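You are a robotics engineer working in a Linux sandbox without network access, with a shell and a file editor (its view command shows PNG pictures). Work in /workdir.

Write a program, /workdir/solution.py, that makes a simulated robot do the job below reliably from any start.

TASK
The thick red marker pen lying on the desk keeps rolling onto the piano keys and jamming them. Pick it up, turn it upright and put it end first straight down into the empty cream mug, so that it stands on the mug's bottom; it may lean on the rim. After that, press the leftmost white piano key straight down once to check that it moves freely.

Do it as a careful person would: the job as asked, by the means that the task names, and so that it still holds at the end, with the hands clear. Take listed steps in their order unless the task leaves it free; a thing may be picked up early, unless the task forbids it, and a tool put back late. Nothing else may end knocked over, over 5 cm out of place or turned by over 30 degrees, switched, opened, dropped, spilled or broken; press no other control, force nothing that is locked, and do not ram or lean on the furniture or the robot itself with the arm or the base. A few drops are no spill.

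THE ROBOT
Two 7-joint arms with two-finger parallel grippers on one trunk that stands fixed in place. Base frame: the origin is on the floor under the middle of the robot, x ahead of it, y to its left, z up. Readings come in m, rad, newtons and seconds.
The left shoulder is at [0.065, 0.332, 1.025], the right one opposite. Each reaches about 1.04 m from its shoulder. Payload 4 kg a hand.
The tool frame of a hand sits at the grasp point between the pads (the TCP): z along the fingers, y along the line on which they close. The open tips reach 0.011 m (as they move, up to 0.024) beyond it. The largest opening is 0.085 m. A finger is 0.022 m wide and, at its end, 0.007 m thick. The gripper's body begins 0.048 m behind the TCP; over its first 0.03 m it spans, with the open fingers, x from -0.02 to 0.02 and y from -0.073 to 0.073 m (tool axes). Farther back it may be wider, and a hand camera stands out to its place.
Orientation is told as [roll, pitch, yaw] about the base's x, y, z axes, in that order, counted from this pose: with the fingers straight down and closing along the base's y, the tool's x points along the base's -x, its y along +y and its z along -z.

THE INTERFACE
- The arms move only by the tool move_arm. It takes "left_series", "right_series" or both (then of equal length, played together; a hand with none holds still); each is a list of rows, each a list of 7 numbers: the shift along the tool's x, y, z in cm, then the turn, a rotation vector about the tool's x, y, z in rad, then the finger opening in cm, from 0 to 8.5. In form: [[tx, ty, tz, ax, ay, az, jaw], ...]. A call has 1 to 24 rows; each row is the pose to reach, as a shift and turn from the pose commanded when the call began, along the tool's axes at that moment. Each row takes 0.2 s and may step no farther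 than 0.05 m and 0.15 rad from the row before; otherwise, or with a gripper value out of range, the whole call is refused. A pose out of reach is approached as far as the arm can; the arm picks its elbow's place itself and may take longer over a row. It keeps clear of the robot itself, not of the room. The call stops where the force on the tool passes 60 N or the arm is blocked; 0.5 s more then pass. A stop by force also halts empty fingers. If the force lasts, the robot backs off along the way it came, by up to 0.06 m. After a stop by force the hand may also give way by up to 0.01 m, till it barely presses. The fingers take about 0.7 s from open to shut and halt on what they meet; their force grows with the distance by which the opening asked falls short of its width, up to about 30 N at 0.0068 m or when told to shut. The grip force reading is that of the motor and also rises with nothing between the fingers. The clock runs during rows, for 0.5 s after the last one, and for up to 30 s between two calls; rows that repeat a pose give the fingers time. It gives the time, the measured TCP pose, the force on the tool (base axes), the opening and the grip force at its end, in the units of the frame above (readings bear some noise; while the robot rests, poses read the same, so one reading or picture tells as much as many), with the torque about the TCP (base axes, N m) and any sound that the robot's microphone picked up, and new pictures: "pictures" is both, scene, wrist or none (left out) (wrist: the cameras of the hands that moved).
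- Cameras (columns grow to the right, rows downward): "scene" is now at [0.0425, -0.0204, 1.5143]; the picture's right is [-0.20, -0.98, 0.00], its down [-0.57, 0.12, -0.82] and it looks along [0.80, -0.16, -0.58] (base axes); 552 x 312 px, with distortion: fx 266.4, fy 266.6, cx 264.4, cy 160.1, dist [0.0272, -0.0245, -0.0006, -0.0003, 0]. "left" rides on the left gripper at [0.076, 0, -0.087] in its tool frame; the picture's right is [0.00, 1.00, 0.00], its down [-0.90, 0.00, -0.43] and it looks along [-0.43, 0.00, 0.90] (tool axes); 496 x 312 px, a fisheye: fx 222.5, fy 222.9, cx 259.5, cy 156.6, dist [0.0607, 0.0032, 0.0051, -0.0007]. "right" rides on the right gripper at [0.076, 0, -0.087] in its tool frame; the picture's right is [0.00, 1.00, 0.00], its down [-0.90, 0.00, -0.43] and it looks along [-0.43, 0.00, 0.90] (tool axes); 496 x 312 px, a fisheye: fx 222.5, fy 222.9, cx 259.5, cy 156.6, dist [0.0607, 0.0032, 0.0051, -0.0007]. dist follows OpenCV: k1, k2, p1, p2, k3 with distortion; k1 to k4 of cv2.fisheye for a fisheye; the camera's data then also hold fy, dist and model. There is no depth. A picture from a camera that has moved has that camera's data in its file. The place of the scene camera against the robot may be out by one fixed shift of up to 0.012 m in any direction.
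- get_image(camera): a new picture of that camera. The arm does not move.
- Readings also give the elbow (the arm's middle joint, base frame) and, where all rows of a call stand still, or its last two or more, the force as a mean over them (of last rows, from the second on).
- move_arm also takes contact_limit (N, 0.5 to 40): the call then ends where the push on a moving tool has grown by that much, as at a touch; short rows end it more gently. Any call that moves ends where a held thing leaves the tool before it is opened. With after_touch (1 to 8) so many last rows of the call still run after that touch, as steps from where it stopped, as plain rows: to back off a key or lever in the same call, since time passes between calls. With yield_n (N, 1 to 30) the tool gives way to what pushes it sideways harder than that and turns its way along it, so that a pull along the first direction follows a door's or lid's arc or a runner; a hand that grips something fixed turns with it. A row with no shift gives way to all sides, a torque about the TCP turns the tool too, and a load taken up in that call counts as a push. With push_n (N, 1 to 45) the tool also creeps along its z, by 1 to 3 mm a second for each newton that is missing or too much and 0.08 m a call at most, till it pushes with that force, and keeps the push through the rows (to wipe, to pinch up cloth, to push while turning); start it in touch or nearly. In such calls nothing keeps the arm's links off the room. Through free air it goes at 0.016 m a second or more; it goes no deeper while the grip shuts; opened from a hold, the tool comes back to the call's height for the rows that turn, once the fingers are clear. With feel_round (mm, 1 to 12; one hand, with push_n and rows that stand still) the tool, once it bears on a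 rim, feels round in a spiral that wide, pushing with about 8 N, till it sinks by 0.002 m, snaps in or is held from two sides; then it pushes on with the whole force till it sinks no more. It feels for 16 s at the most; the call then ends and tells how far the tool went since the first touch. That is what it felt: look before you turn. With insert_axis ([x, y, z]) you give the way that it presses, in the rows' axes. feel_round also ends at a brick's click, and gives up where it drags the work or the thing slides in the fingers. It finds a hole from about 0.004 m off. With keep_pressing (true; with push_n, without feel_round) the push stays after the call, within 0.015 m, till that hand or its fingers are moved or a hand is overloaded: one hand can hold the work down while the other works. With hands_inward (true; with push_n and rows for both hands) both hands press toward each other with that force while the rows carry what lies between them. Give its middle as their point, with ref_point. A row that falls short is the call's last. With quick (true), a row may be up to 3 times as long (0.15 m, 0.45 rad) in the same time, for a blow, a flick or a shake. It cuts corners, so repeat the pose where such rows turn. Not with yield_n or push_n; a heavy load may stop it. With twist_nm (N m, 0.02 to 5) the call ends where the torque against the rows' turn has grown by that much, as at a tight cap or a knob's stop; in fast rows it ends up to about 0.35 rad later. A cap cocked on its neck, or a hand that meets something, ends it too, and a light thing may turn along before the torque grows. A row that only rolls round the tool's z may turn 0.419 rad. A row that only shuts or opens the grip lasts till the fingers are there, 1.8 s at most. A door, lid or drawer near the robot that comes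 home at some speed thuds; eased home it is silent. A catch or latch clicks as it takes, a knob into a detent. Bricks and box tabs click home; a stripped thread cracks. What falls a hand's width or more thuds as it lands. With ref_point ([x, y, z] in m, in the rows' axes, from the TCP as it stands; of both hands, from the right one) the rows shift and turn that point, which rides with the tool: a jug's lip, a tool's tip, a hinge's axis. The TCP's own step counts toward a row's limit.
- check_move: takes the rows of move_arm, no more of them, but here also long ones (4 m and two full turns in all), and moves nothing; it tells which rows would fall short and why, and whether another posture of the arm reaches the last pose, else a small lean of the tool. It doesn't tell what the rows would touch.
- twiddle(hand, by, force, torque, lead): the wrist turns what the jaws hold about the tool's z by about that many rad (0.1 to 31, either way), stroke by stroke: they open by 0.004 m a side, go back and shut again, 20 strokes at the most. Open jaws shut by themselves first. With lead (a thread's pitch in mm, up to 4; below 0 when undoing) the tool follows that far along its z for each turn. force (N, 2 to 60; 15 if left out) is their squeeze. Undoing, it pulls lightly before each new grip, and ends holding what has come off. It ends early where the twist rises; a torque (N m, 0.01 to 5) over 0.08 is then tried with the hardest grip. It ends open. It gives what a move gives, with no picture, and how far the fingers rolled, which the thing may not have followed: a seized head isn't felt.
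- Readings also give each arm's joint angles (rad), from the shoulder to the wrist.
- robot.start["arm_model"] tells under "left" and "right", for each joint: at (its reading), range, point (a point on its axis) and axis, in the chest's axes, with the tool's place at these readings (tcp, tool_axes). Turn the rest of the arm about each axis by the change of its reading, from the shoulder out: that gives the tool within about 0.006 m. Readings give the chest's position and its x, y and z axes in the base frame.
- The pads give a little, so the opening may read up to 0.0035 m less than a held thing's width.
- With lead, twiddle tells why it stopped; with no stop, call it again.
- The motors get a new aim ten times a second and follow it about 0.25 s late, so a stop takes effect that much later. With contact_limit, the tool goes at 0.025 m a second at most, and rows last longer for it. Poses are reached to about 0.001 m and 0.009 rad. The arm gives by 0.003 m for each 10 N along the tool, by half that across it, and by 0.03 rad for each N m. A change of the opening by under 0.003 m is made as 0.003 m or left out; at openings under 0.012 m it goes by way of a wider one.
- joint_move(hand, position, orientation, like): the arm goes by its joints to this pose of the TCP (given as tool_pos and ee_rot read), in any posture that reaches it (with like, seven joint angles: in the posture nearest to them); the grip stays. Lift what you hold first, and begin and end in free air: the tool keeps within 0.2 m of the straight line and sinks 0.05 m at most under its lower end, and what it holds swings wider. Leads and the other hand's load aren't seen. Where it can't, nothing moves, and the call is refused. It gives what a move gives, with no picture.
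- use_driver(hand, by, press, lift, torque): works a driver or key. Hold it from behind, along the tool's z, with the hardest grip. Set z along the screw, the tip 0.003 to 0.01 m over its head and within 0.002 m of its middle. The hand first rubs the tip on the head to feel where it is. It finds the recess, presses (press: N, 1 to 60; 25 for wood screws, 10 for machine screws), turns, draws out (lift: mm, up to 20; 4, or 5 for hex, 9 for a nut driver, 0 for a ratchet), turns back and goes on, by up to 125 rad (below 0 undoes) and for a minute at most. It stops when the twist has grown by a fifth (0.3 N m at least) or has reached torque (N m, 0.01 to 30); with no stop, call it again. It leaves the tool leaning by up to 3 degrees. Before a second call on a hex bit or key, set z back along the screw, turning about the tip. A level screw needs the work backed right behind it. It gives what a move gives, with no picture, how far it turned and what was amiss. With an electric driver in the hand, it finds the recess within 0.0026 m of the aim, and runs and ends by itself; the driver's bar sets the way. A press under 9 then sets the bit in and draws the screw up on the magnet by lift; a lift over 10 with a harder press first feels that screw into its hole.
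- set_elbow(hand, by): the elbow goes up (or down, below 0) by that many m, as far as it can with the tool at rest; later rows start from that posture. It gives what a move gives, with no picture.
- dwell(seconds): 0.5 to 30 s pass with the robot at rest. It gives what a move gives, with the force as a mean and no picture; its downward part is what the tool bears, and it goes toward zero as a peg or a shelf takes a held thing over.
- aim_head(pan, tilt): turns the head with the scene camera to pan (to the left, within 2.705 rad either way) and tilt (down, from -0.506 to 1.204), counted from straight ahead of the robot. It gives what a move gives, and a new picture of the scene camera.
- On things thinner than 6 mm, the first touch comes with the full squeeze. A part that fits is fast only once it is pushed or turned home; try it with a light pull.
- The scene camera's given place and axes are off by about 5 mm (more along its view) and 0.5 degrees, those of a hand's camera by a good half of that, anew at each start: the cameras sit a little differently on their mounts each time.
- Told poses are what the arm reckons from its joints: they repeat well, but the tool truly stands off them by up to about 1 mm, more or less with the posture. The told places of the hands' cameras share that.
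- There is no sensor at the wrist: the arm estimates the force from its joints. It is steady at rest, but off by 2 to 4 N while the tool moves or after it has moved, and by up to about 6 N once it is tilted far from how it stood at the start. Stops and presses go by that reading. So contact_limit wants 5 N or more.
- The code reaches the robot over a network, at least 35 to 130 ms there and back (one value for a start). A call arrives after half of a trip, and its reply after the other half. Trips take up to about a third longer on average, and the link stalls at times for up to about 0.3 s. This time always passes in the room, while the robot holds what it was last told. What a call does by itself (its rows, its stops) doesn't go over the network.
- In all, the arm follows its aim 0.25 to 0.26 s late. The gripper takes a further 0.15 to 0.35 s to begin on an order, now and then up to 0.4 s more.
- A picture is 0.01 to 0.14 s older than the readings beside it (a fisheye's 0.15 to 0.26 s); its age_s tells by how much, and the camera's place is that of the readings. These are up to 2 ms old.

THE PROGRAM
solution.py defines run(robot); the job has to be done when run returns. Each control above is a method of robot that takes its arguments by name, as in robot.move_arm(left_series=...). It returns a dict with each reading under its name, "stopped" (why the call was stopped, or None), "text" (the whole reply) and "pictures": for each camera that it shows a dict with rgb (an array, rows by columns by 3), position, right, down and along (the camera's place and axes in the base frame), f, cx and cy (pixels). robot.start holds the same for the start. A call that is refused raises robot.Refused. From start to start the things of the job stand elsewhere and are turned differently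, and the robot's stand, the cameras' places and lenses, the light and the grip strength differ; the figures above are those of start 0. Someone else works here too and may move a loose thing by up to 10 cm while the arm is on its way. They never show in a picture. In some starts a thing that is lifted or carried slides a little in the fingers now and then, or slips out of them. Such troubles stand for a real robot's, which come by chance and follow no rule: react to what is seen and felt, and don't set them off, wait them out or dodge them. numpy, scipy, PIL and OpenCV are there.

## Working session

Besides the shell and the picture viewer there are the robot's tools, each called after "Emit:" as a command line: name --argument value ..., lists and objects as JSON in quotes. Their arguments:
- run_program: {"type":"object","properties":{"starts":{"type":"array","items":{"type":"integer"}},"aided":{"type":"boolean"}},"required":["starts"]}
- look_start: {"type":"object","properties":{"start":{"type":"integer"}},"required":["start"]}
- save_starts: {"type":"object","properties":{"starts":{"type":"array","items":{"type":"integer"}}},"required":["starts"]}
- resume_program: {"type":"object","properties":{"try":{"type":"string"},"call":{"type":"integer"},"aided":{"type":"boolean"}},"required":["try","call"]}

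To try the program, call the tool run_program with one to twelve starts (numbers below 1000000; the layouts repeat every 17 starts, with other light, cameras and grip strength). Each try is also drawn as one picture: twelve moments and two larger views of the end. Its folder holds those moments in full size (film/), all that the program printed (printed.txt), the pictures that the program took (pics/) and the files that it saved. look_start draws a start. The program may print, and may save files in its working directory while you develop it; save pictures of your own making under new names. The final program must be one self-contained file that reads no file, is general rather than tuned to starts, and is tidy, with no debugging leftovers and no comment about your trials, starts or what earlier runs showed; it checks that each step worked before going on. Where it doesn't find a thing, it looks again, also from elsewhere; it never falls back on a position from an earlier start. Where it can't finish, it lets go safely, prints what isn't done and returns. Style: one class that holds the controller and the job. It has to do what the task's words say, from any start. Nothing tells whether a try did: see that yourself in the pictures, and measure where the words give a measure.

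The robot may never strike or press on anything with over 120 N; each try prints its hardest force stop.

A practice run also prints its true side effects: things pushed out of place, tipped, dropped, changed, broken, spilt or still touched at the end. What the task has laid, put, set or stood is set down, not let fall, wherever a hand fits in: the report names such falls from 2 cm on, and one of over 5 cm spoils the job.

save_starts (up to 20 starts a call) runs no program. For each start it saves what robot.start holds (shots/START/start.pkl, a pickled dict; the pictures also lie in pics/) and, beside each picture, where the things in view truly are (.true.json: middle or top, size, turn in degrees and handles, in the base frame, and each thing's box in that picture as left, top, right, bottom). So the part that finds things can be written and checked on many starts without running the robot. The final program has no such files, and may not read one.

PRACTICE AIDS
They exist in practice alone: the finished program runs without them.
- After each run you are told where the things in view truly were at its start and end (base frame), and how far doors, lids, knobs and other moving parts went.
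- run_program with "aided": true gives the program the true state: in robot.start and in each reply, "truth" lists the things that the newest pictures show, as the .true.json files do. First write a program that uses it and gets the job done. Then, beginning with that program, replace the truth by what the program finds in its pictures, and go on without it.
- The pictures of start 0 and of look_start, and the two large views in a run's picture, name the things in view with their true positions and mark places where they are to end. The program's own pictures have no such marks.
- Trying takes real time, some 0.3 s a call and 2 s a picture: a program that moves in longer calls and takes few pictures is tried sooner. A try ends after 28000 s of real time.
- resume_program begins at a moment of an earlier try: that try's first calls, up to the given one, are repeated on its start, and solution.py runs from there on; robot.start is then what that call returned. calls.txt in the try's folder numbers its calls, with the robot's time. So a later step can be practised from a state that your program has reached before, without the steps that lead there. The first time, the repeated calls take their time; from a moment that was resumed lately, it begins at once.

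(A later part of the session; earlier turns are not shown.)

View /workdir/pics/z.png

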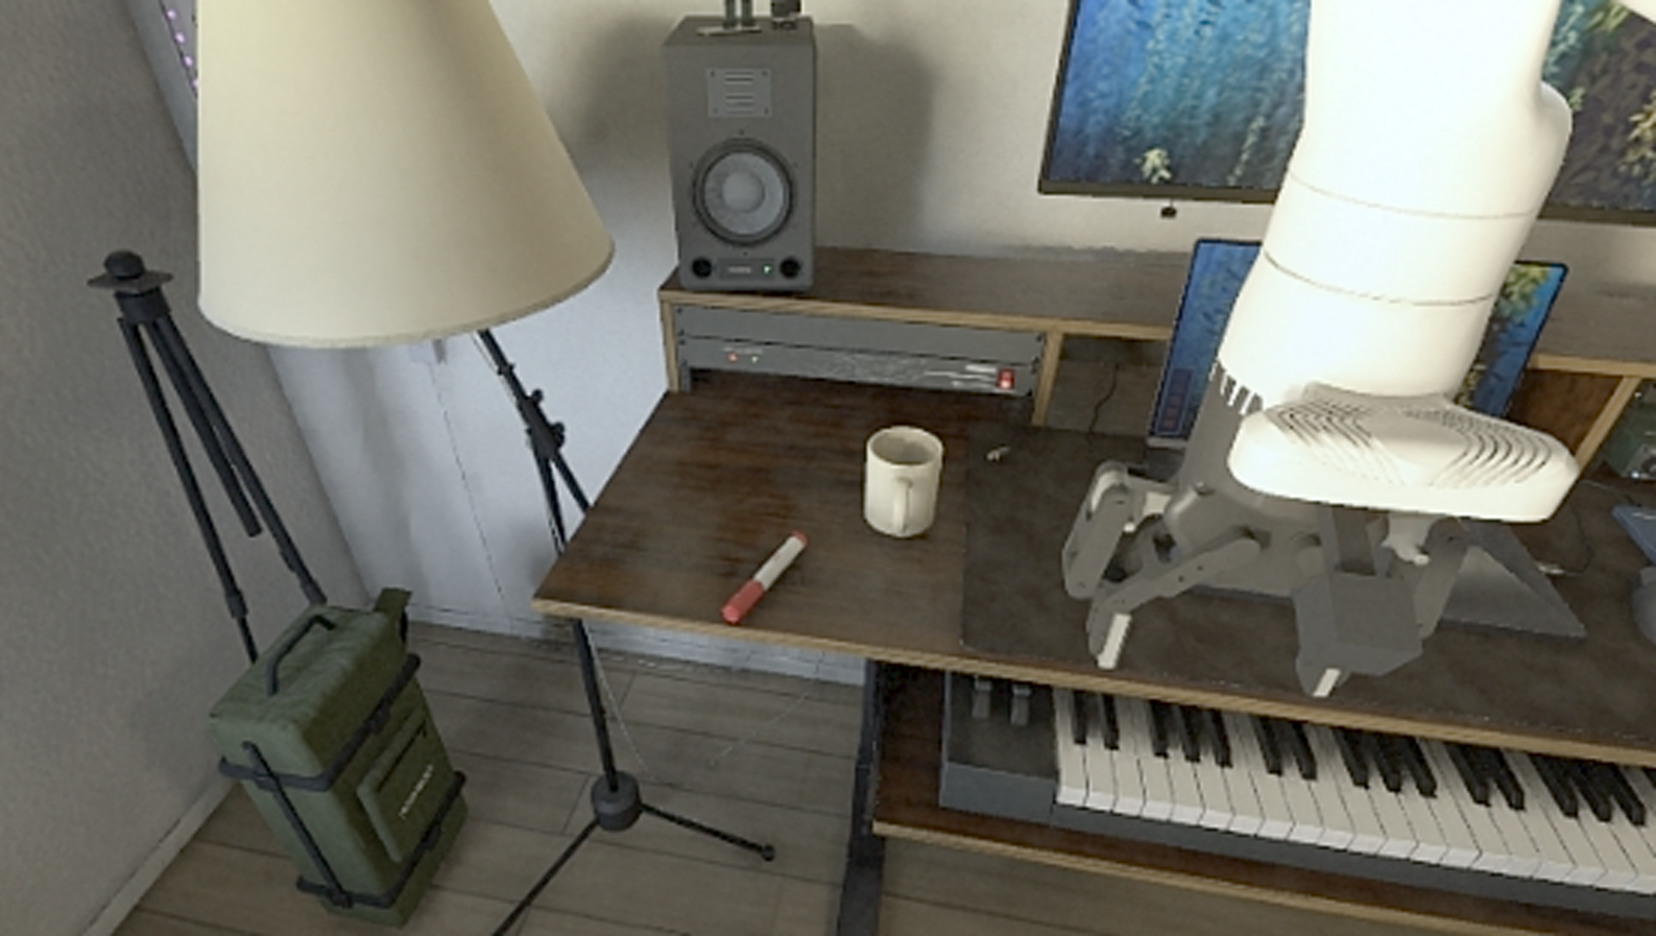

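```bash
cd /workdir; mkdir -p dev; cat > dev/lib.py <<'E'
import json,pickle,numpy as np,cv2
class Cam:
    def __init__(s,p):
        s.rgb=p.get('rgb'); s.o=np.array(p['position'],float)
        s.R=np.array([p['right'],p['down'],p['along']],float)
        s.K=np.array([[p['f'],0,p['cx']],[0,p.get('fy',p['f']),p['cy']],[0,0,1.]])
        s.d=np.array(p['dist'],float); s.fish=p['model']=='fisheye'
    def px(s,P):
        P=np.asarray(P,float); q=(P-s.o)@s.R.T
        x,y,z=q[...,0],q[...,1],q[...,2]
        if s.fish:
            r=np.hypot(x,y)+1e-12; t=np.arctan2(r,z); k=s.d
            td=t*(1+k[0]*t**2+k[1]*t**4+k[2]*t**6+k[3]*t**8)
            u,v=x/r*td,y/r*td
        else:
            z=np.maximum(z,1e-3); x,y=x/z,y/z; r2=np.minimum(x*x+y*y,2); k=s.d
            g=1+k[0]*r2+k[1]*r2**2+k[4]*r2**3
            u=x*g+2*k[2]*x*y+k[3]*(r2+2*x*x); v=y*g+k[2]*(r2+2*y*y)+2*k[3]*x*y
        return np.stack([u*s.K[0,0]+s.K[0,2],v*s.K[1,1]+s.K[1,2]],-1)
    def ray(s,uv):
        a=np.asarray(uv,float).reshape(-1,1,2)
        n=(cv2.fisheye.undistortPoints(a,s.K,s.d) if s.fish else cv2.undistortPoints(a,s.K,s.d)).reshape(-1,2)
        d=np.c_[n,np.ones(len(n))]@s.R; d/=np.linalg.norm(d,axis=1)[:,None]
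        return d.reshape(np.shape(uv)[:-1]+(3,))
    def on(s,uv,z):
        d=s.ray(uv); return s.o+d*((z-s.o[2])/d[...,2])[...,None]
    def ortho(s,z,x0,x1,y0,y1,r):
        X,Y=np.meshgrid(np.arange(x1,x0,-r),np.arange(y1,y0,-r),indexing='ij')
        uv=s.px(np.stack([X,Y,X*0+z],-1)).astype(np.float32)
        return cv2.remap(s.rgb,uv[...,0],uv[...,1],cv2.INTER_CUBIC)
def tri(cs,uvs):
    A=np.zeros((3,3));b=np.zeros(3)
    for c,uv in zip(cs,uvs):
        d=c.ray(uv);M=np.eye(3)-np.outer(d,d);A+=M;b+=M@c.o
    return np.linalg.solve(A,b)
def start(s): return pickle.load(open(f'/workdir/shots/{s}/start.pkl','rb'))
def truth(s):
    th={}
    for c in ['scene','left','right']:
        for t in json.load(open(f'/workdir/shots/{s}/pics/000_{c}.true.json'))['things']: th[t['name']]=t
    return th
def load(path):
    p=json.load(open(path[:-4]+'.json')); p['rgb']=cv2.imread(path)[...,::-1].copy(); return p
def gam(im,g=.6): return (255*(im/255.)**g).astype(np.uint8)
def save(n,im,f=1): cv2.imwrite('/workdir/pics/'+n,cv2.resize(im,None,fx=f,fy=f,interpolation=cv2.INTER_CUBIC)[...,::-1])
E
cd dev; python -c "
from lib import *
c=Cam(start(14)['pictures']['scene'])
for n,p in dict(fl=(535,600),bl=(668,392),mat=(965,645),rackR=(1040,425),edge=(1200,690),lap=(1585,635),lapb=(1150,445),plug=(997,455)).items(): print(n,c.on(np.array(p)/3-.33,.93).round(3))
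print('key',c.on(np.array((1058,800))/3-.33,.88).round(3))
# lamp: fit horizontal circle to lower rim
from scipy.optimize import least_squares
pts=np.array([(200,305),(225,330),(280,343),(350,346),(430,340),(500,322),(560,298),(600,270),(612,245)])/3-.33
for z in [1.1,1.15,1.2,1.25,1.3]:
    P=c.on(pts,z)[:,:2]
    r=least_squares(lambda v:np.linalg.norm(P-v[:2],axis=1)-v[2],[.8,.6,.2]);print(z,r.x.round(3))
c=Cam(start(1)['pictures']['scene']); save('z.png',gam(c.rgb),3)
"
```

```text
fl [0.599 0.39  0.93 ]
bl [1.04  0.389 0.93 ]
mat [ 0.616 -0.042  0.93 ]
rackR [ 1.044 -0.136  0.93 ]
edge [ 0.6   -0.251  0.93 ]
lap [ 0.739 -0.633  0.93 ]
lapb [ 1.018 -0.274  0.93 ]
plug [ 0.958 -0.077  0.93 ]
key [ 0.498 -0.128  0.88 ]
1.1 [1.037 0.732 0.261]
1.15 [0.917 0.646 0.229]
1.2 [0.797 0.56  0.198]
1.25 [0.677 0.474 0.166]
1.3 [0.557 0.388 0.135]
```

View /workdir/pics/z.png

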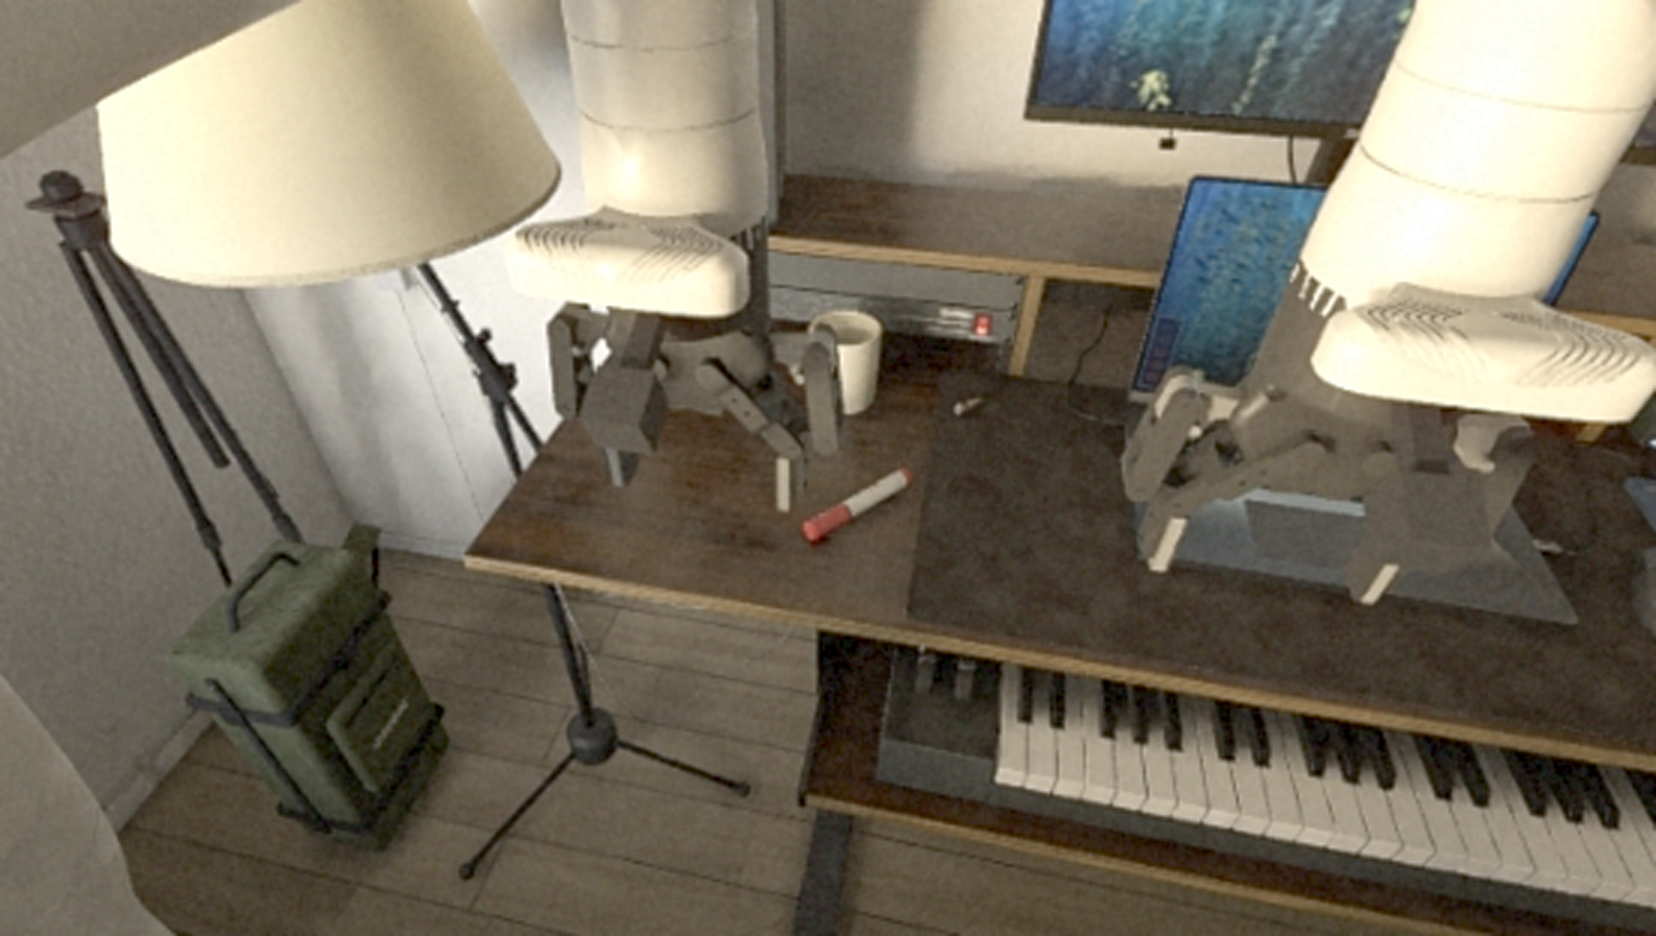

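```bash
cd /workdir/dev; python -c "
from lib import *
from scipy.optimize import least_squares
c=Cam(start(1)['pictures']['scene'])
pts=np.array([(115,245),(150,272),(230,285),(320,280),(410,263),(480,238),(530,210),(558,178)])/3-.33
print(c.o, Cam(start(14)['pictures']['scene']).o)
for z in [1.1,1.15,1.2,1.25,1.3]:
    P=c.on(pts,z)[:,:2]
    r=least_squares(lambda v:np.linalg.norm(P-v[:2],axis=1)-v[2],[.8,.6,.2]);print(z,(r.x+[.1,-.05,0]).round(3))
c14=Cam(start(14)['pictures']['scene']); c.o+=[.1,-.05,0]
print('shelf corner',tri([c,c14],[np.array((1035,275))/3-.33,np.array((1052,330))/3-.33]))
print('laptop top',tri([c,c14],[np.array((1193,178))/3-.33,np.array((1198,240))/3-.33]))
print('switch',tri([c,c14],[np.array((983,325))/3-.33,np.array((1005,378))/3-.33]))
print('monitor',tri([c,c14],[np.array((1027,118))/3-.33,np.array((1040,192))/3-.33]))
"
```

```text
[0.0379 0.0195 1.5042] [0.0428 0.0184 1.5141]
1.1 [1.027 0.726 0.255]
1.15 [0.917 0.633 0.223]
1.2 [0.807 0.539 0.192]
1.25 [0.697 0.445 0.16 ]
1.3 [0.587 0.352 0.129]
shelf corner [ 0.93599549 -0.11246677  1.11538035]
laptop top [ 0.78778209 -0.19430553  1.27377702]
switch [ 0.95753595 -0.07181388  1.04018453]
monitor [ 1.00192503 -0.08069556  1.24571611]
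```

```bash
cd /workdir; cat > dev/ctl.py <<'E'
import numpy as np, pickle, os, time
from scipy.spatial.transform import Rotation as Rot, Slerp
R0=np.diag([-1.,1,-1])
def unit(v): v=np.asarray(v,float); return v/np.linalg.norm(v)
def frame(z,x):
    z=unit(z); x=unit(np.asarray(x,float)-z*np.dot(x,z)); return np.c_[x,np.cross(z,x),z]
CP=np.array([.076,0,-.087]); CR=Rot.from_rotvec([0,-np.arcsin(.43),0]).as_matrix()
def view(eye,at,up):
    R=frame(np.subtract(at,eye),up)@CR.T
    return np.asarray(eye)-R@CP,R
class C:
    def __init__(s,robot):
        s.r=robot; s.s=robot.start; s.jaw=dict(left=8.5,right=8.5); s.log=[robot.start]
    def keep(s,r,tag=''):
        s.s={**s.s,**r}; r=dict(r); r['tag']=tag; s.log.append(r)
        print('##',tag,r['text'].replace('\n',' | ')[:1500]); return r
    def pose(s,h): return np.array(s.s[h+'_tool_pos']),Rot.from_euler('xyz',s.s[h+'_ee_rot']).as_matrix()@R0
    def rows(s,h,p,R,jaw=None,dp=.04,dr=.13):
        p0,Ra=s.pose(h); R=Ra if R is None else R
        t=Ra.T@(np.asarray(p)-p0); w=Rot.from_matrix(Ra.T@R).as_rotvec()
        n=int(max(1,np.ceil(np.linalg.norm(t)/dp),np.ceil(np.linalg.norm(w)/dr)))
        if jaw is not None: s.jaw[h]=jaw
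        return [[*map(float,100*t*k/n),*map(float,w*k/n),s.jaw[h]] for k in range(1,n+1)]
    def go(s,h,p,R=None,jaw=None,tag='',dp=.04,dr=.13,**kw):
        for _ in range(4):
            rows=s.rows(h,p,R,jaw,dp,dr)
            if len(rows)<=24: return s.keep(s.r.move_arm(**{h+'_series':rows},**kw),tag)
            s.keep(s.r.move_arm(**{h+'_series':rows[:24]}),tag+' part')
    def pic(s,c,tag=''): return s.keep(s.r.get_image(camera=c),tag)
    def dump(s): pickle.dump(s.log,open('log.pkl','wb'))
E
cat > solution.py <<'E'
import sys,os
print(os.getcwd(), os.path.exists('/workdir/dev/ctl.py'))
E
(cat dev/ctl.py; cat <<'E'
def run(robot):
    print(os.getcwd(), os.path.exists('/workdir/dev/ctl.py'), [a for a in dir(robot) if a[0]!='_'])
    c=C(robot)
    try:
        T={t['name']:t for t in robot.start['truth']} if isinstance(robot.start['truth'],list) else robot.start['truth']
        print(list(T))
        # key views with the right hand
        k=np.array(T['bottom c piano key']['handles'][0])
        Rd=R0
        c.go('right',k+[0,0,.2],Rd,jaw=0,tag='key20',pictures='both')
        c.go('right',k+[0,0,.09],Rd,tag='key9',pictures='wrist')
        c.go('right',k+[-.01,0,.045],Rd,tag='key4',pictures='both')
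        c.go('right',k+[-.05,0,.3],Rd,tag='up',jaw=8.5)
        p,R=view([.45,-.25,1.3],[.8,.3,1.05],[0,0,1])
        print(robot.check_move(right_series=[c.rows('right',p,R)[-1]]))
        c.keep(robot.joint_move(hand='right',position=list(p),orientation=list(Rot.from_matrix(R@R0).as_euler('xyz'))),'jm')
        c.pic('right','obs')
        p,R=view([.65,-.2,1.25],[.8,.4,1.1],[0,0,1])
        c.go('right',p,R,tag='obs2',pictures='both')
        p,R=view([.35,.35,1.35],[.8,.3,1.1],[0,0,1])
        c.keep(robot.joint_move(hand='left',position=list(p),orientation=list(Rot.from_matrix(R@R0).as_euler('xyz'))),'jm')
        c.pic('left','obsL'); c.pic('scene'); c.pic('right')
    finally: c.dump()
E
) > solution.py
```

```text
(no output)
```

Emit:
run_program --starts '[14]' --aided true

```text
start 14: the program ran to its end; ended at 24 s after 12 calls; force stops 0; side effects: none; picture: runs/003_start14/film.png
truly, at the start (base frame, m): marker pen middle [0.669, 0.171, 0.939], turned 161.0 degrees; mug middle [0.785, 0.044, 0.977], turned -178.0 degrees; bottom c piano key middle [0.574, -0.132, 0.869], turned to -0.0 degrees (shut 0.0, open 4.0); bottom d piano key middle [0.574, -0.157, 0.869], turned to -0.0 degrees (shut 0.0, open 4.0); bottom e piano key middle [0.574, -0.183, 0.869], turned to -0.0 degrees (shut 0.0, open 4.0); bottom f piano key middle [0.573, -0.202, 0.869], turned to -0.0 degrees (shut 0.0, open 4.0); modulation wheel middle [0.598, -0.089, 0.874], turned to 0.0 degrees (shut 0.0, open 40.0); bottom g piano key middle [0.572, -0.227, 0.869], turned to -0.0 degrees (shut 0.0, open 4.0); bottom c sharp piano key middle [0.61, -0.143, 0.878], turned to -0.0 degrees (shut 0.0, open 4.0); pitch wheel middle [0.598, -0.054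, 0.874], turned to 0.0 degrees (shut 0.0, open 40.0); bottom d sharp piano key middle [0.61, -0.171, 0.878], turned to -0.0 degrees (shut 0.0, open 4.0); bottom a piano key middle [0.572, -0.252, 0.869], turned to -0.0 degrees (shut 0.0, open 4.0); bottom f sharp piano key middle [0.61, -0.213, 0.878], turned to -0.0 degrees (shut 0.0, open 4.0); bottom b piano key middle [0.573, -0.277, 0.869], turned to -0.0 degrees (shut 0.0, open 4.0); bottom g sharp piano key middle [0.61, -0.239, 0.878], turned to -0.0 degrees (shut 0.0, open 4.0); low c piano key middle [0.574, -0.296, 0.869], turned to -0.0 degrees (shut 0.0, open 4.0)
truly, at the end (base frame, m): marker pen middle [0.669, 0.171, 0.939], turned 161.0 degrees; mug middle [0.785, 0.044, 0.977], turned -178.0 degrees; bottom c piano key middle [0.574, -0.132, 0.869], turned to -0.0 degrees (shut 0.0, open 4.0); bottom c sharp piano key middle [0.61, -0.143, 0.878], turned to -0.0 degrees (shut 0.0, open 4.0); modulation wheel middle [0.598, -0.089, 0.874], turned to 0.0 degrees (shut 0.0, open 40.0); bottom d sharp piano key middle [0.61, -0.171, 0.878], turned to -0.0 degrees (shut 0.0, open 4.0); pitch wheel middle [0.598, -0.054, 0.874], turned to 0.0 degrees (shut 0.0, open 40.0); bottom f sharp piano key middle [0.61, -0.213, 0.878], turned to -0.0 degrees (shut 0.0, open 4.0); bottom d piano key middle [0.574, -0.157, 0.869], turned to -0.0 degrees (shut 0.0, open 4.0); bottom e piano key middle [0.574, -0.183, 0.869], turned to -0.0 degrees (shut 0.0, open 4.0); bottom g sharp piano key middle [0.61, -0.239, 0.878], turned to -0.0 degrees (shut 0.0, open 4.0); bottom f piano key middle [0.573, -0.202, 0.869], turned to -0.0 degrees (shut 0.0, open 4.0); bottom a sharp piano key middle [0.61, -0.266, 0.878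], turned to -0.0 degrees (shut 0.0, open 4.0); bottom g piano key middle [0.572, -0.227, 0.869], turned to -0.0 degrees (shut 0.0, open 4.0); bottom a piano key middle [0.572, -0.252, 0.869], turned to -0.0 degrees (shut 0.0, open 4.0); jack adapter middle [0.943, -0.065, 0.939], turned -42.0 degrees
truly, parts that move: bottom c piano key turns from 0 (shut) to 4 (open) degrees: -0 at the start, -0 to -0 on the way, -0 at the end; bottom d piano key turns from 0 (shut) to 4 (open) degrees: -0 at the start, -0 to -0 on the way, -0 at the end; bottom e piano key turns from 0 (shut) to 4 (open) degrees: -0 at the start, -0 to -0 on the way, -0 at the end; bottom f piano key turns from 0 (shut) to 4 (open) degrees: -0 at the start, -0 to -0 on the way, -0 at the end; modulation wheel turns from 0 (shut) to 40 (open) degrees: 0 at the start, 0 to 0 on the way, 0 at the end; bottom g piano key turns from 0 (shut) to 4 (open) degrees: -0 at the start, -0 to -0 on the way, -0 at the end; bottom c sharp piano key turns from 0 (shut) to 4 (open) degrees: -0 at the start, -0 to -0 on the way, -0 at the end; pitch wheel turns from 0 (shut) to 40 (open) degrees: 0 at the start, 0 to 0 on the way, 0 at the end
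}], 'pictures': {}}
## jm time: 13.7 | left_tool_pos: [0.3048, 0.5801, 1.2161] | left_ee_rot: [0.0, 0.0, 0.0] | left_wrist_force: [0.9, -1.2, 1.3] | left_moment: [0.37, -0.14, 0.17] | left_grip_width: 0.0851 | left_grasp_force: 0.0 | left_joint angles: [-0.281, 0.112, 0.623, 1.211, -0.068, 1.84, -2.26] | left_elbow: [0.1074, 0.3502, 1.4429] | right_tool_pos: [0.4995, -0.1721, 1.2307] | right_ee_rot: [3.093, 1.492, 0.955] | right_wrist_force: [1.5, -1.5, -2.2] | right_moment: [0.28, 0.12, 0.35] | right_grip_width: 0.0851 | right_grasp_force: 0.1 | right_joint angles: [-0.52, 0.199, -0.183, 2.204, -1.768, 1.45, 2.428] | right_elbow: [0.1281, -0.3749, 1.438] | chest position: [0.0, 0.0001, 1.0247] | chest axes: [[1.0, 0.0, 0.0], [0.0, 1.0, 0.0], [0.0, 0.0, 1.0]] | head pan, tilt: [0.183, 0.616]
## obs taken
## obs2 time: 15.5 | left_tool_pos: [0.3046, 0.5802, 1.2162] | left_ee_rot: [0.0, 0.0, 0.0] | left_wrist_force: [0.5, -0.9, -1.1] | left_moment: [0.37, -0.15, 0.07] | left_grip_width: 0.0851 | left_grasp_force: 0.0 | left_joint angles: [-0.281, 0.112, 0.623, 1.211, -0.068, 1.84, -2.26] | left_elbow: [0.1074, 0.3502, 1.4429] | right_tool_pos: [0.6746, -0.1016, 1.1924] | right_ee_rot: [-3.119, 1.363, 1.346] | right_wrist_force: [0.2, -2.1, -0.6] | right_moment: [-0.11, 0.11, 0.18] | right_grip_width: 0.0849 | right_grasp_force: 0.1 | right_joint angles: [-0.288, 0.81, -0.293, 1.447, -1.67, 1.443, 2.271] | right_elbow: [0.3488, -0.421, 1.316] | right joints allow a turn about the tool's z of: [5.236, -0.698] | chest position: [0.0, 0.0001, 1.0247] | chest axes: [[1.0, 0.0001, 0.0], [-0.0001, 1.0, 0.0], [0.0, 0.0, 1.0]] | head pan, tilt: [0.183, 0.616]
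## jm time: 23.2 | left_tool_pos: [0.4314, 0.3406, 1.2691] | left_ee_rot: [0.0, 1.513, 3.032] | left_wrist_force: [-0.7, -0.3, -2.3] | left_moment: [0.62, -0.65, -0.01] | left_grip_width: 0.0851 | left_grasp_force: 0.1 | left_joint angles: [0.346, -0.654, 0.323, 2.442, 0.072, -0.182, 0.126] | left_elbow: [-0.1779, 0.4219, 1.36] | right_tool_pos: [0.6745, -0.1016, 1.1929] | right_ee_rot: [-3.122, 1.363, 1.346] | right_wrist_force: [0.8, -1.1, -1.8] | right_moment: [0.3, 0.2, 0.25] | right_grip_width: 0.0851 | right_grasp_force: 0.1 | right_joint angles: [-0.288, 0.81, -0.293, 1.443, -1.669, 1.443, 2.267] | right_elbow: [0.3488, -0.421, 1.316] | chest position: [0.0, 0.0001, 1.0247] | chest axes: [[1.0, 0.0, 0.0], [0.0, 1.0, 0.0], [0.0, 0.0, 1.0]] | head pan, tilt: [0.183, 0.616]
## obsL taken
##  taken
##  taken
```

```bash
cd /workdir/runs/003_start14; ls . pics film; cat calls.txt | cut -c1-200; cut -c1-900 printed.txt | head -9; cd /workdir/dev; python -c "
from lib import *
import glob
fs=sorted(glob.glob('../runs/003_start14/pics/*.png'));print(fs)
ims=[cv2.putText(gam(cv2.resize(load(f)['rgb'],(552,347))),f.split('/')[-1],(5,20),0,.6,(0,255,0),2) for f in fs]
while len(ims)%3: ims.append(ims[0]*0)
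save('z.png',np.vstack([np.hstack(ims[i:i+3]) for i in range(0,len(ims),3)]))
"
```

```text
.:
calls.txt
film
film.png
log.pkl
pics
printed.txt
solution.py

film:
00_0s.png
01_2s.png
02_2s.png
03_4s.png
04_14s.png
05_14s.png
06_16s.png
07_16s.png
08_23s.png
09_23s.png
10_23s.png
11_24s.png

pics:
000_left.json
000_left.png
000_right.json
000_right.png
000_scene.json
000_scene.png
001_right.json
001_right.png
001_scene.json
001_scene.png
002_right.json
002_right.png
003_right.json
003_right.png
003_scene.json
003_scene.png
008_right.json
008_right.png
009_right.json
009_right.png
009_scene.json
009_scene.png
012_left.json
012_left.png
013_scene.json
013_scene.png
014_right.json
014_right.png
1 2.0 s move_arm
2 3.2 s move_arm
3 4.2 s move_arm
4 7.0 s move_arm
5 7.0 s check_move
6 13.7 s joint_move
7 13.8 s get_image
8 15.5 s move_arm
9 23.2 s joint_move
10 23.3 s get_image
11 23.4 s get_image
12 23.5 s get_image
/workdir/runs/003_start14 True ['Refused', 'start']
['marker pen', 'mug', 'bottom c piano key', 'bottom d piano key', 'bottom e piano key', 'bottom f piano key', 'modulation wheel', 'bottom g piano key', 'bottom c sharp piano key', 'pitch wheel', 'bottom d sharp piano key', 'bottom a piano key', 'bottom f sharp piano key', 'bottom b piano key', 'bottom g sharp piano key', 'low c piano key']
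## key20 time: 2.0 | left_tool_pos: [0.3048, 0.5801, 1.2162] | left_ee_rot: [0.0, 0.0, 0.0] | left_wrist_force: [-0.2, -0.9, -0.8] | left_moment: [0.13, -0.07, -0.03] | left_grip_width: 0.0851 | left_grasp_force: 0.0 | left_joint angles: [-0.281, 0.112, 0.623, 1.211, -0.068, 1.84, -2.26] | left_elbow: [0.1069, 0.3499, 1.443] | right_tool_pos: [0.5372, -0.1335, 1.0797] | right_ee_rot: [-0.001, 0.003, 0.002] | right_wrist_force: [-1.1, 0.5, -0.6] | right_moment: [-0.04, -0.09, 0.03] | right_grip_width: 0.0 | right_grasp_force: 13.0 | right_joint angles: [0.37, 0.504, -0.031, 1.082, 0.014, 1.56, 2.745] | right_elbow: [0.2511, -0.2611, 1.393] | right joints allow a turn about the tool's z of: [6.283, -0.349] | chest position: [0.0001, 0.0001, 1.0247] | chest axes: [[1.0, 0.0, 0.0], [0.0, 1.0, 0.0], [0.0, 0.0, 1.0]] | head pan, tilt: [0.183, 0.616]
## key9 time: 3.2 | left_tool_pos: [0.3048, 0.5801, 1.2161] | left_ee_rot: [0.0, 0.0, 0.0] | left_wrist_force: [-0.4, -1.5, -1.1] | left_moment: [0.22, -0.13, -0.07] | left_grip_width: 0.0851 | left_grasp_force: 0.1 | left_joint angles: [-0.281, 0.112, 0.623, 1.211, -0.068, 1.84, -2.26] | left_elbow: [0.1071, 0.3501, 1.442] | right_tool_pos: [0.5373, -0.1341, 0.9702] | right_ee_rot: [-0.001, 0.002, 0.002] | right_wrist_force: [-0.4, -0.8, 1.3] | right_moment: [0.1, 0.11, 0.12] | right_grip_width: 0.0 | right_grasp_force: 13.8 | right_joint angles: [0.374, 0.552, -0.023, 1.356, 0.012, 1.236, 2.747] | right_elbow: [0.267, -0.2551, 1.383] | right joints allow a turn about the tool's z of: [6.283, -1.047] | chest position: [0.0, 0.0001, 1.0247] | chest axes: [[1.0, 0.0, 0.0], [0.0, 1.0, 0.0], [0.0, 0.0, 1.0]] | head pan, tilt: [0.183, 0.616]
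## key4 time: 4.2 | left_tool_pos: [0.3047, 0.5801, 1.2161] | left_ee_rot: [0.0, 0.0, 0.0] | left_wrist_force: [-0.4, -1.5, 0.2] | left_moment: [0.21, -0.15, -0.1] | left_grip_width: 0.0851 | left_grasp_force: 0.0 | left_joint angles: [-0.281, 0.112, 0.623, 1.211, -0.068, 1.84, -2.26] | left_elbow: [0.1074, 0.3502, 1.4429] | right_tool_pos: [0.527, -0.134, 0.9252] | right_ee_rot: [0.0, -0.002, -0.007] | right_wrist_force: [0.3, -0.4, -0.5] | right_moment: [0.01, 0.1, 0.14] | right_grip_width: 0.0 | right_grasp_force: 13.9 | right_joint angles: [0.375, 0.571, -0.031, 1.478, 0.019, 1.091, 2.723] | right_elbow: [0.273, -0.2521, 1.379] | right joints allow a turn about the tool's z of: [6.283, -1.047] | chest position: [0.0, 0.0001, 1.0247] | chest axes: [[1.0, 0.0, 0.0], [0.0, 1.0, 0.0], [0.0, 0.0, 1.0]] | head pan, tilt: [0.183, 0.616]
## up time: 7.0 | left_tool_pos: [0.3048, 0.5801, 1.2161] | left_ee_rot: [0.0, 0.0, 0.0] | left_wrist_force: [0.5, -1.4, 0.4] | left_moment: [0.22, -0.06, 0.0] | left_grip_width: 0.0851 | left_grasp_force: 0.0 | left_joint angles: [-0.281, 0.112, 0.623, 1.211, -0.068, 1.84, -2.26] | left_elbow: [0.1074, 0.3502, 1.4429] | right_tool_pos: [0.487, -0.1344, 1.1789] | right_ee_rot: [0.005, -0.005, 0.0] | right_wrist_force: [0.3, 0.2, -0.6] | right_moment: [-0.06, 0.09, 0.1] | right_grip_width: 0.0851 | right_grasp_force: 0.0 | right_joint angles: [0.405, 0.398, -0.037, 0.93, 0.012, 1.806, 2.705] | right_elbow: [0.212, -0.2709, 1.4129] | right joints allow a turn about the tool's z of: [6.283, -0.349] | chest position: [0.0, 0.0001, 1.0247] | chest axes: [[1.0, 0.0, 0.0], [0.0, 1.0, 0.0], [0.0, 0.0, 1.0]] | head pan, tilt: [0.183, 0.616]
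{'stopped': None, 'text': 'every row is in reach', 'every row is in reach': '', 'truth': [{'name': 'marker pen', 'centre': [0.669, 0.171, 0.939], 'size': [0.135, 0.02, 0.018], 'yaw': 161.0, 'tilt': 0, 'foot_top_z': [0.93, 0.948]}, {'name': 'mug', 'centre': [0.785, 0.044, 0.977], 'size': [0.116, 0.078, 0.095], 'yaw': -178.0, 'tilt': 0, 'foot_top_z': [0.93, 1.025], 'handles': [[0.732, 0.042, 0.985]]}, {'name': 'bottom c piano key', 'centre': [0.574, -0.132, 0.869], 'handles': [[0.537, -0.134, 0.88]], 'moves': 'turns', 'axis': [0.0, -1.0, 0.0], 'pivot': [0.67, -0.134, 0.875], 'now': -0.0, 'shut_open': [0.0, 4.0]}, {'name': 'bottom d piano key', 'centre': [0.574, -0.157, 0.869], 'handles': [[0.537, -0.157, 0.88]], 'moves': 'turns', 'axis': [0.0, -1.0, 0.0], 'pivot': [0.67, -0.157, 0.875], 'now': -0.0, 'shut_open': [0.0, 4.0]}, {'name': 'bottom c sharp piano key', 'centre': [0.61, -0.143, 0.8
## jm time: 13.7 | left_tool_pos: [0.3048, 0.5801, 1.2161] | left_ee_rot: [0.0, 0.0, 0.0] | left_wrist_force: [0.9, -1.2, 1.3] | left_moment: [0.37, -0.14, 0.17] | left_grip_width: 0.0851 | left_grasp_force: 0.0 | left_joint angles: [-0.281, 0.112, 0.623, 1.211, -0.068, 1.84, -2.26] | left_elbow: [0.1074, 0.3502, 1.4429] | right_tool_pos: [0.4995, -0.1721, 1.2307] | right_ee_rot: [3.093, 1.492, 0.955] | right_wrist_force: [1.5, -1.5, -2.2] | right_moment: [0.28, 0.12, 0.35] | right_grip_width: 0.0851 | right_grasp_force: 0.1 | right_joint angles: [-0.52, 0.199, -0.183, 2.204, -1.768, 1.45, 2.428] | right_elbow: [0.1281, -0.3749, 1.438] | chest position: [0.0, 0.0001, 1.0247] | chest axes: [[1.0, 0.0, 0.0], [0.0, 1.0, 0.0], [0.0, 0.0, 1.0]] | head pan, tilt: [0.183, 0.616]
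## obs taken
['../runs/003_start14/pics/000_left.png', '../runs/003_start14/pics/000_right.png', '../runs/003_start14/pics/000_scene.png', '../runs/003_start14/pics/001_right.png', '../runs/003_start14/pics/001_scene.png', '../runs/003_start14/pics/002_right.png', '../runs/003_start14/pics/003_right.png', '../runs/003_start14/pics/003_scene.png', '../runs/003_start14/pics/008_right.png', '../runs/003_start14/pics/009_right.png', '../runs/003_start14/pics/009_scene.png', '../runs/003_start14/pics/012_left.png', '../runs/003_start14/pics/013_scene.png', '../runs/003_start14/pics/014_right.png']
```

View /workdir/pics/z.png

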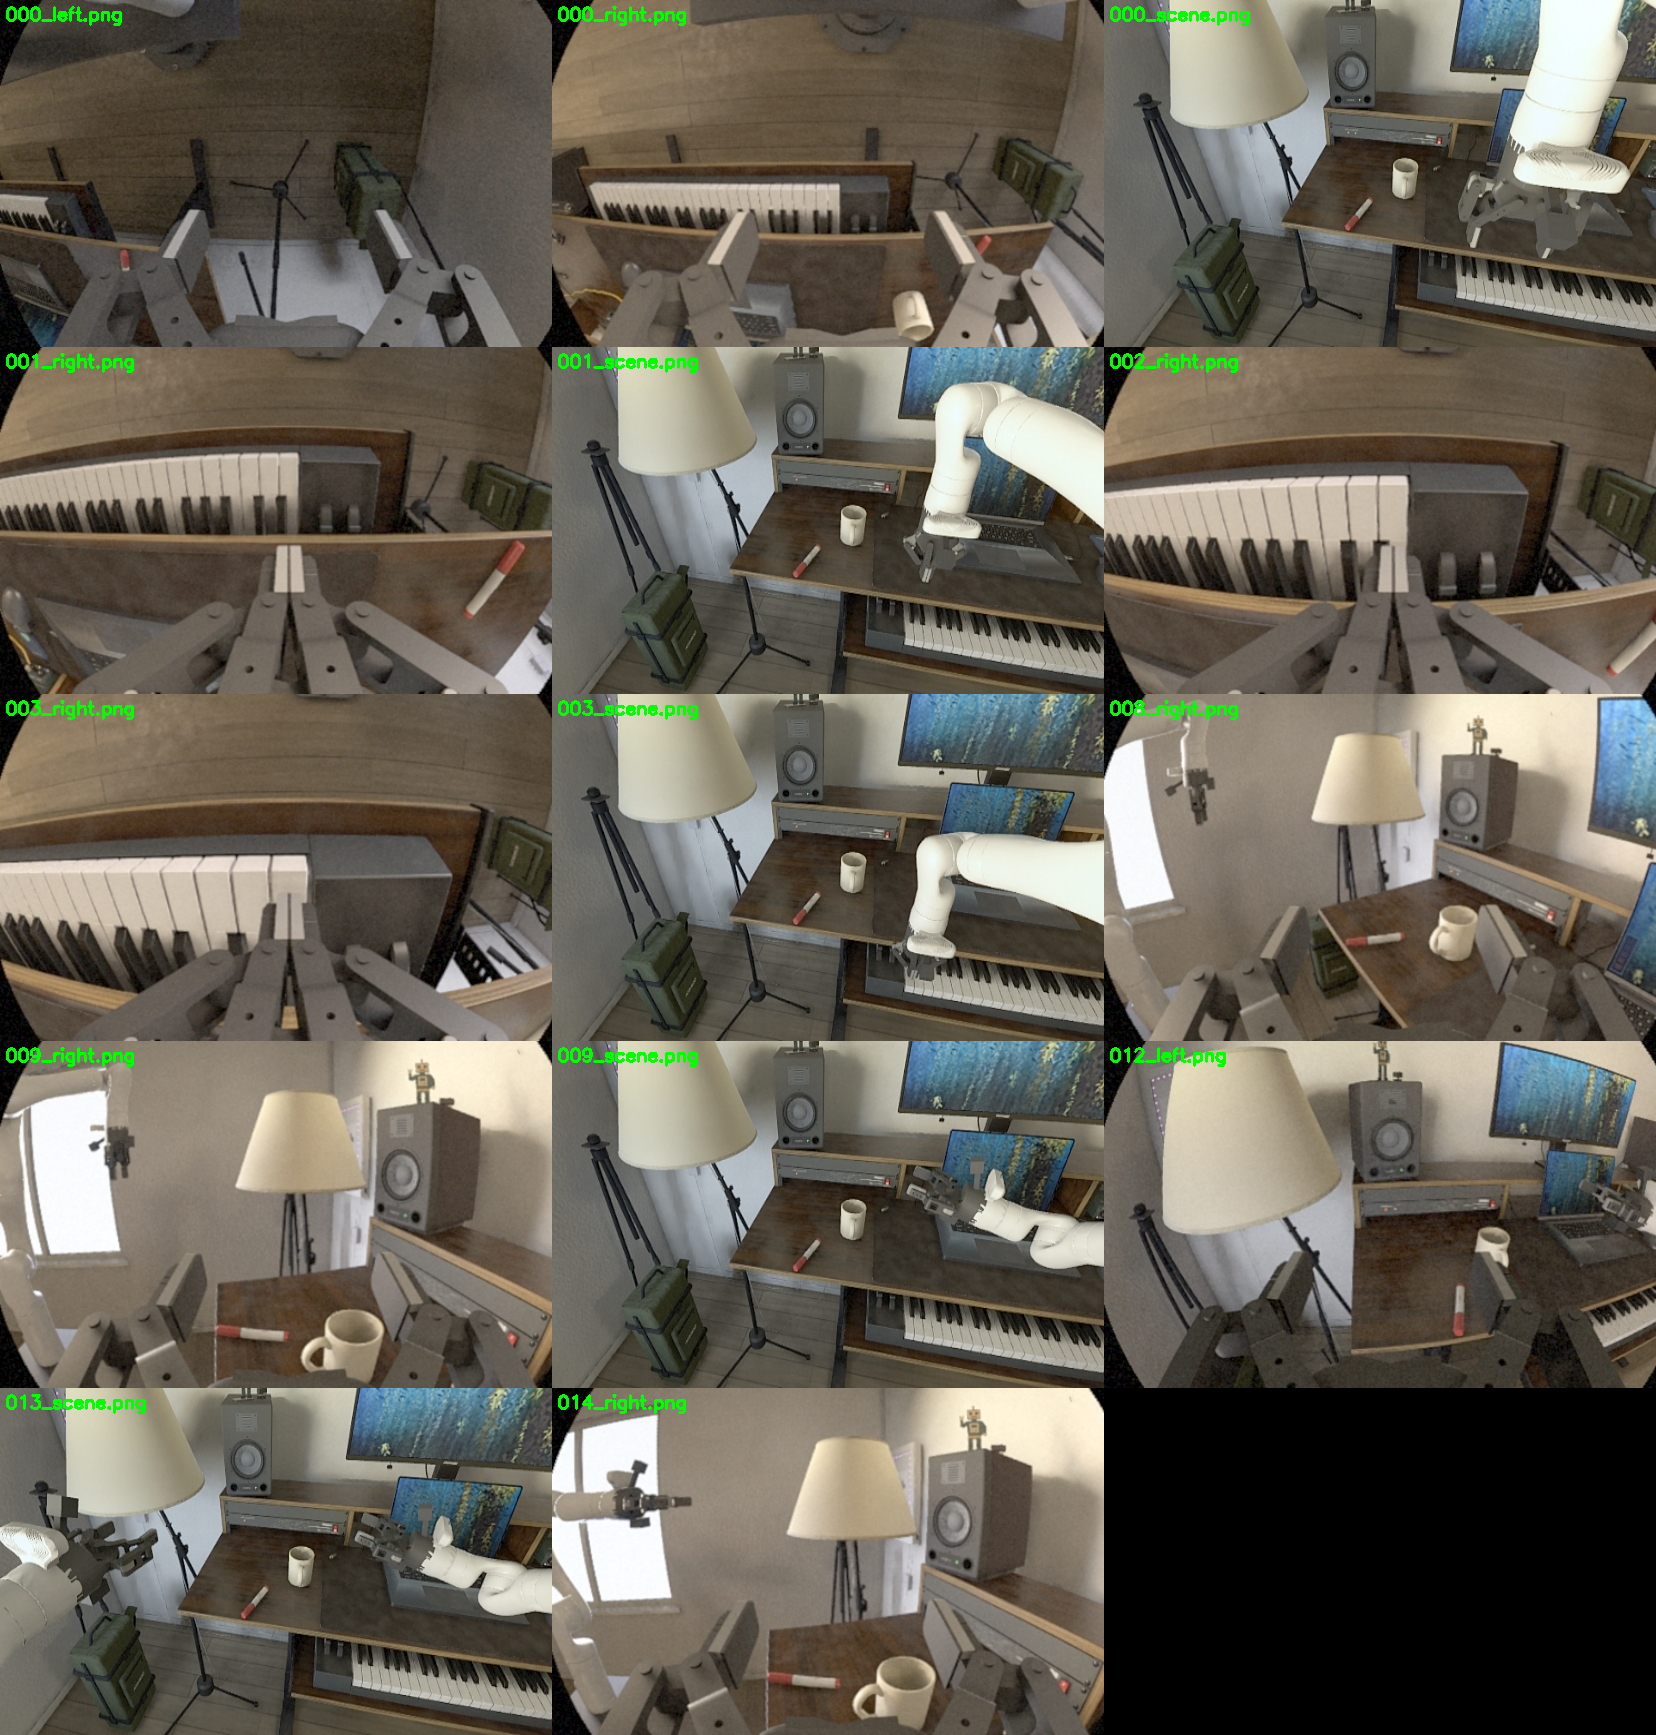

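```bash
cd /workdir/dev; python -c "
from lib import *
from scipy.optimize import least_squares
P='../runs/003_start14/pics/'
cs=Cam(load(P+'000_scene.png'));cr=Cam(load(P+'009_right.png'));cl=Cam(load(P+'012_left.png'));c8=Cam(load(P+'008_right.png'))
f=496/552
pts=np.array([(200,305),(225,330),(280,343),(350,346),(430,340),(500,322),(560,298),(600,270),(612,245)])/3-.33
def res(v):
    a=np.linspace(0,6.283,2000);C=np.c_[v[0]+v[3]*np.cos(a),v[1]+v[3]*np.sin(a),a*0+v[2]]
    u=cs.px(C); r=[np.linalg.norm(u-p,axis=1).min() for p in pts]
    u=cr.px(C); r+=[u[:,0].min()-236*f,u[:,0].max()-366*f,u[:,1].max()-(1193-1041)*f]
    return r
r=least_squares(res,[.85,.6,1.18,.2],diff_step=1e-3);print(r.x,r.fun.round(1))
print('shelf corner L',tri([cs,cr],[np.array((660,292))/3-.33,np.array((371,1218-1041))*f]))
print('shelf post',tri([cs,c8],[np.array((1052,330))/3-.33,np.array((1577-1104,899-694))*f]))
print('speaker top FR',tri([cs,cr],[np.array((815,45))/3-.33,np.array((432,1104-1041))*f]))
print('laptop TL',tri([cs,c8],[np.array((1198,240))/3-.33,np.array((1645-1104,862-694))*f]))
save('z.png',np.vstack([gam(load(P+'002_right.png')['rgb']),gam(load(P+'003_right.png')['rgb'])]),2.6)
c=Cam(load(P+'003_right.png'))
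print(c.px([[.527,-.134,.88],[.537,-.134,.88],[.5,-.134,.88],[.527,-.134,.9252-.024]]))
"
```

```text
[0.90507503 0.63645387 1.15508668 0.2261101 ] [ 0.3  0.2  0.1  0.1  0.6  0.3  0.8  0.7  0.8  0.2  0.1 -0.4]
shelf corner L [1.03823636 0.38551038 1.08202066]
shelf post [ 1.02535594 -0.1240701   1.07274618]
speaker top FR [1.05137058 0.18481452 1.37349329]
laptop TL [ 0.96793831 -0.24312323  1.21014778]
[[259.55953148 173.68471353]
 [259.66188705 185.88135225]
 [259.25052946 136.76499105]
 [259.57469539 191.17951467]]
```

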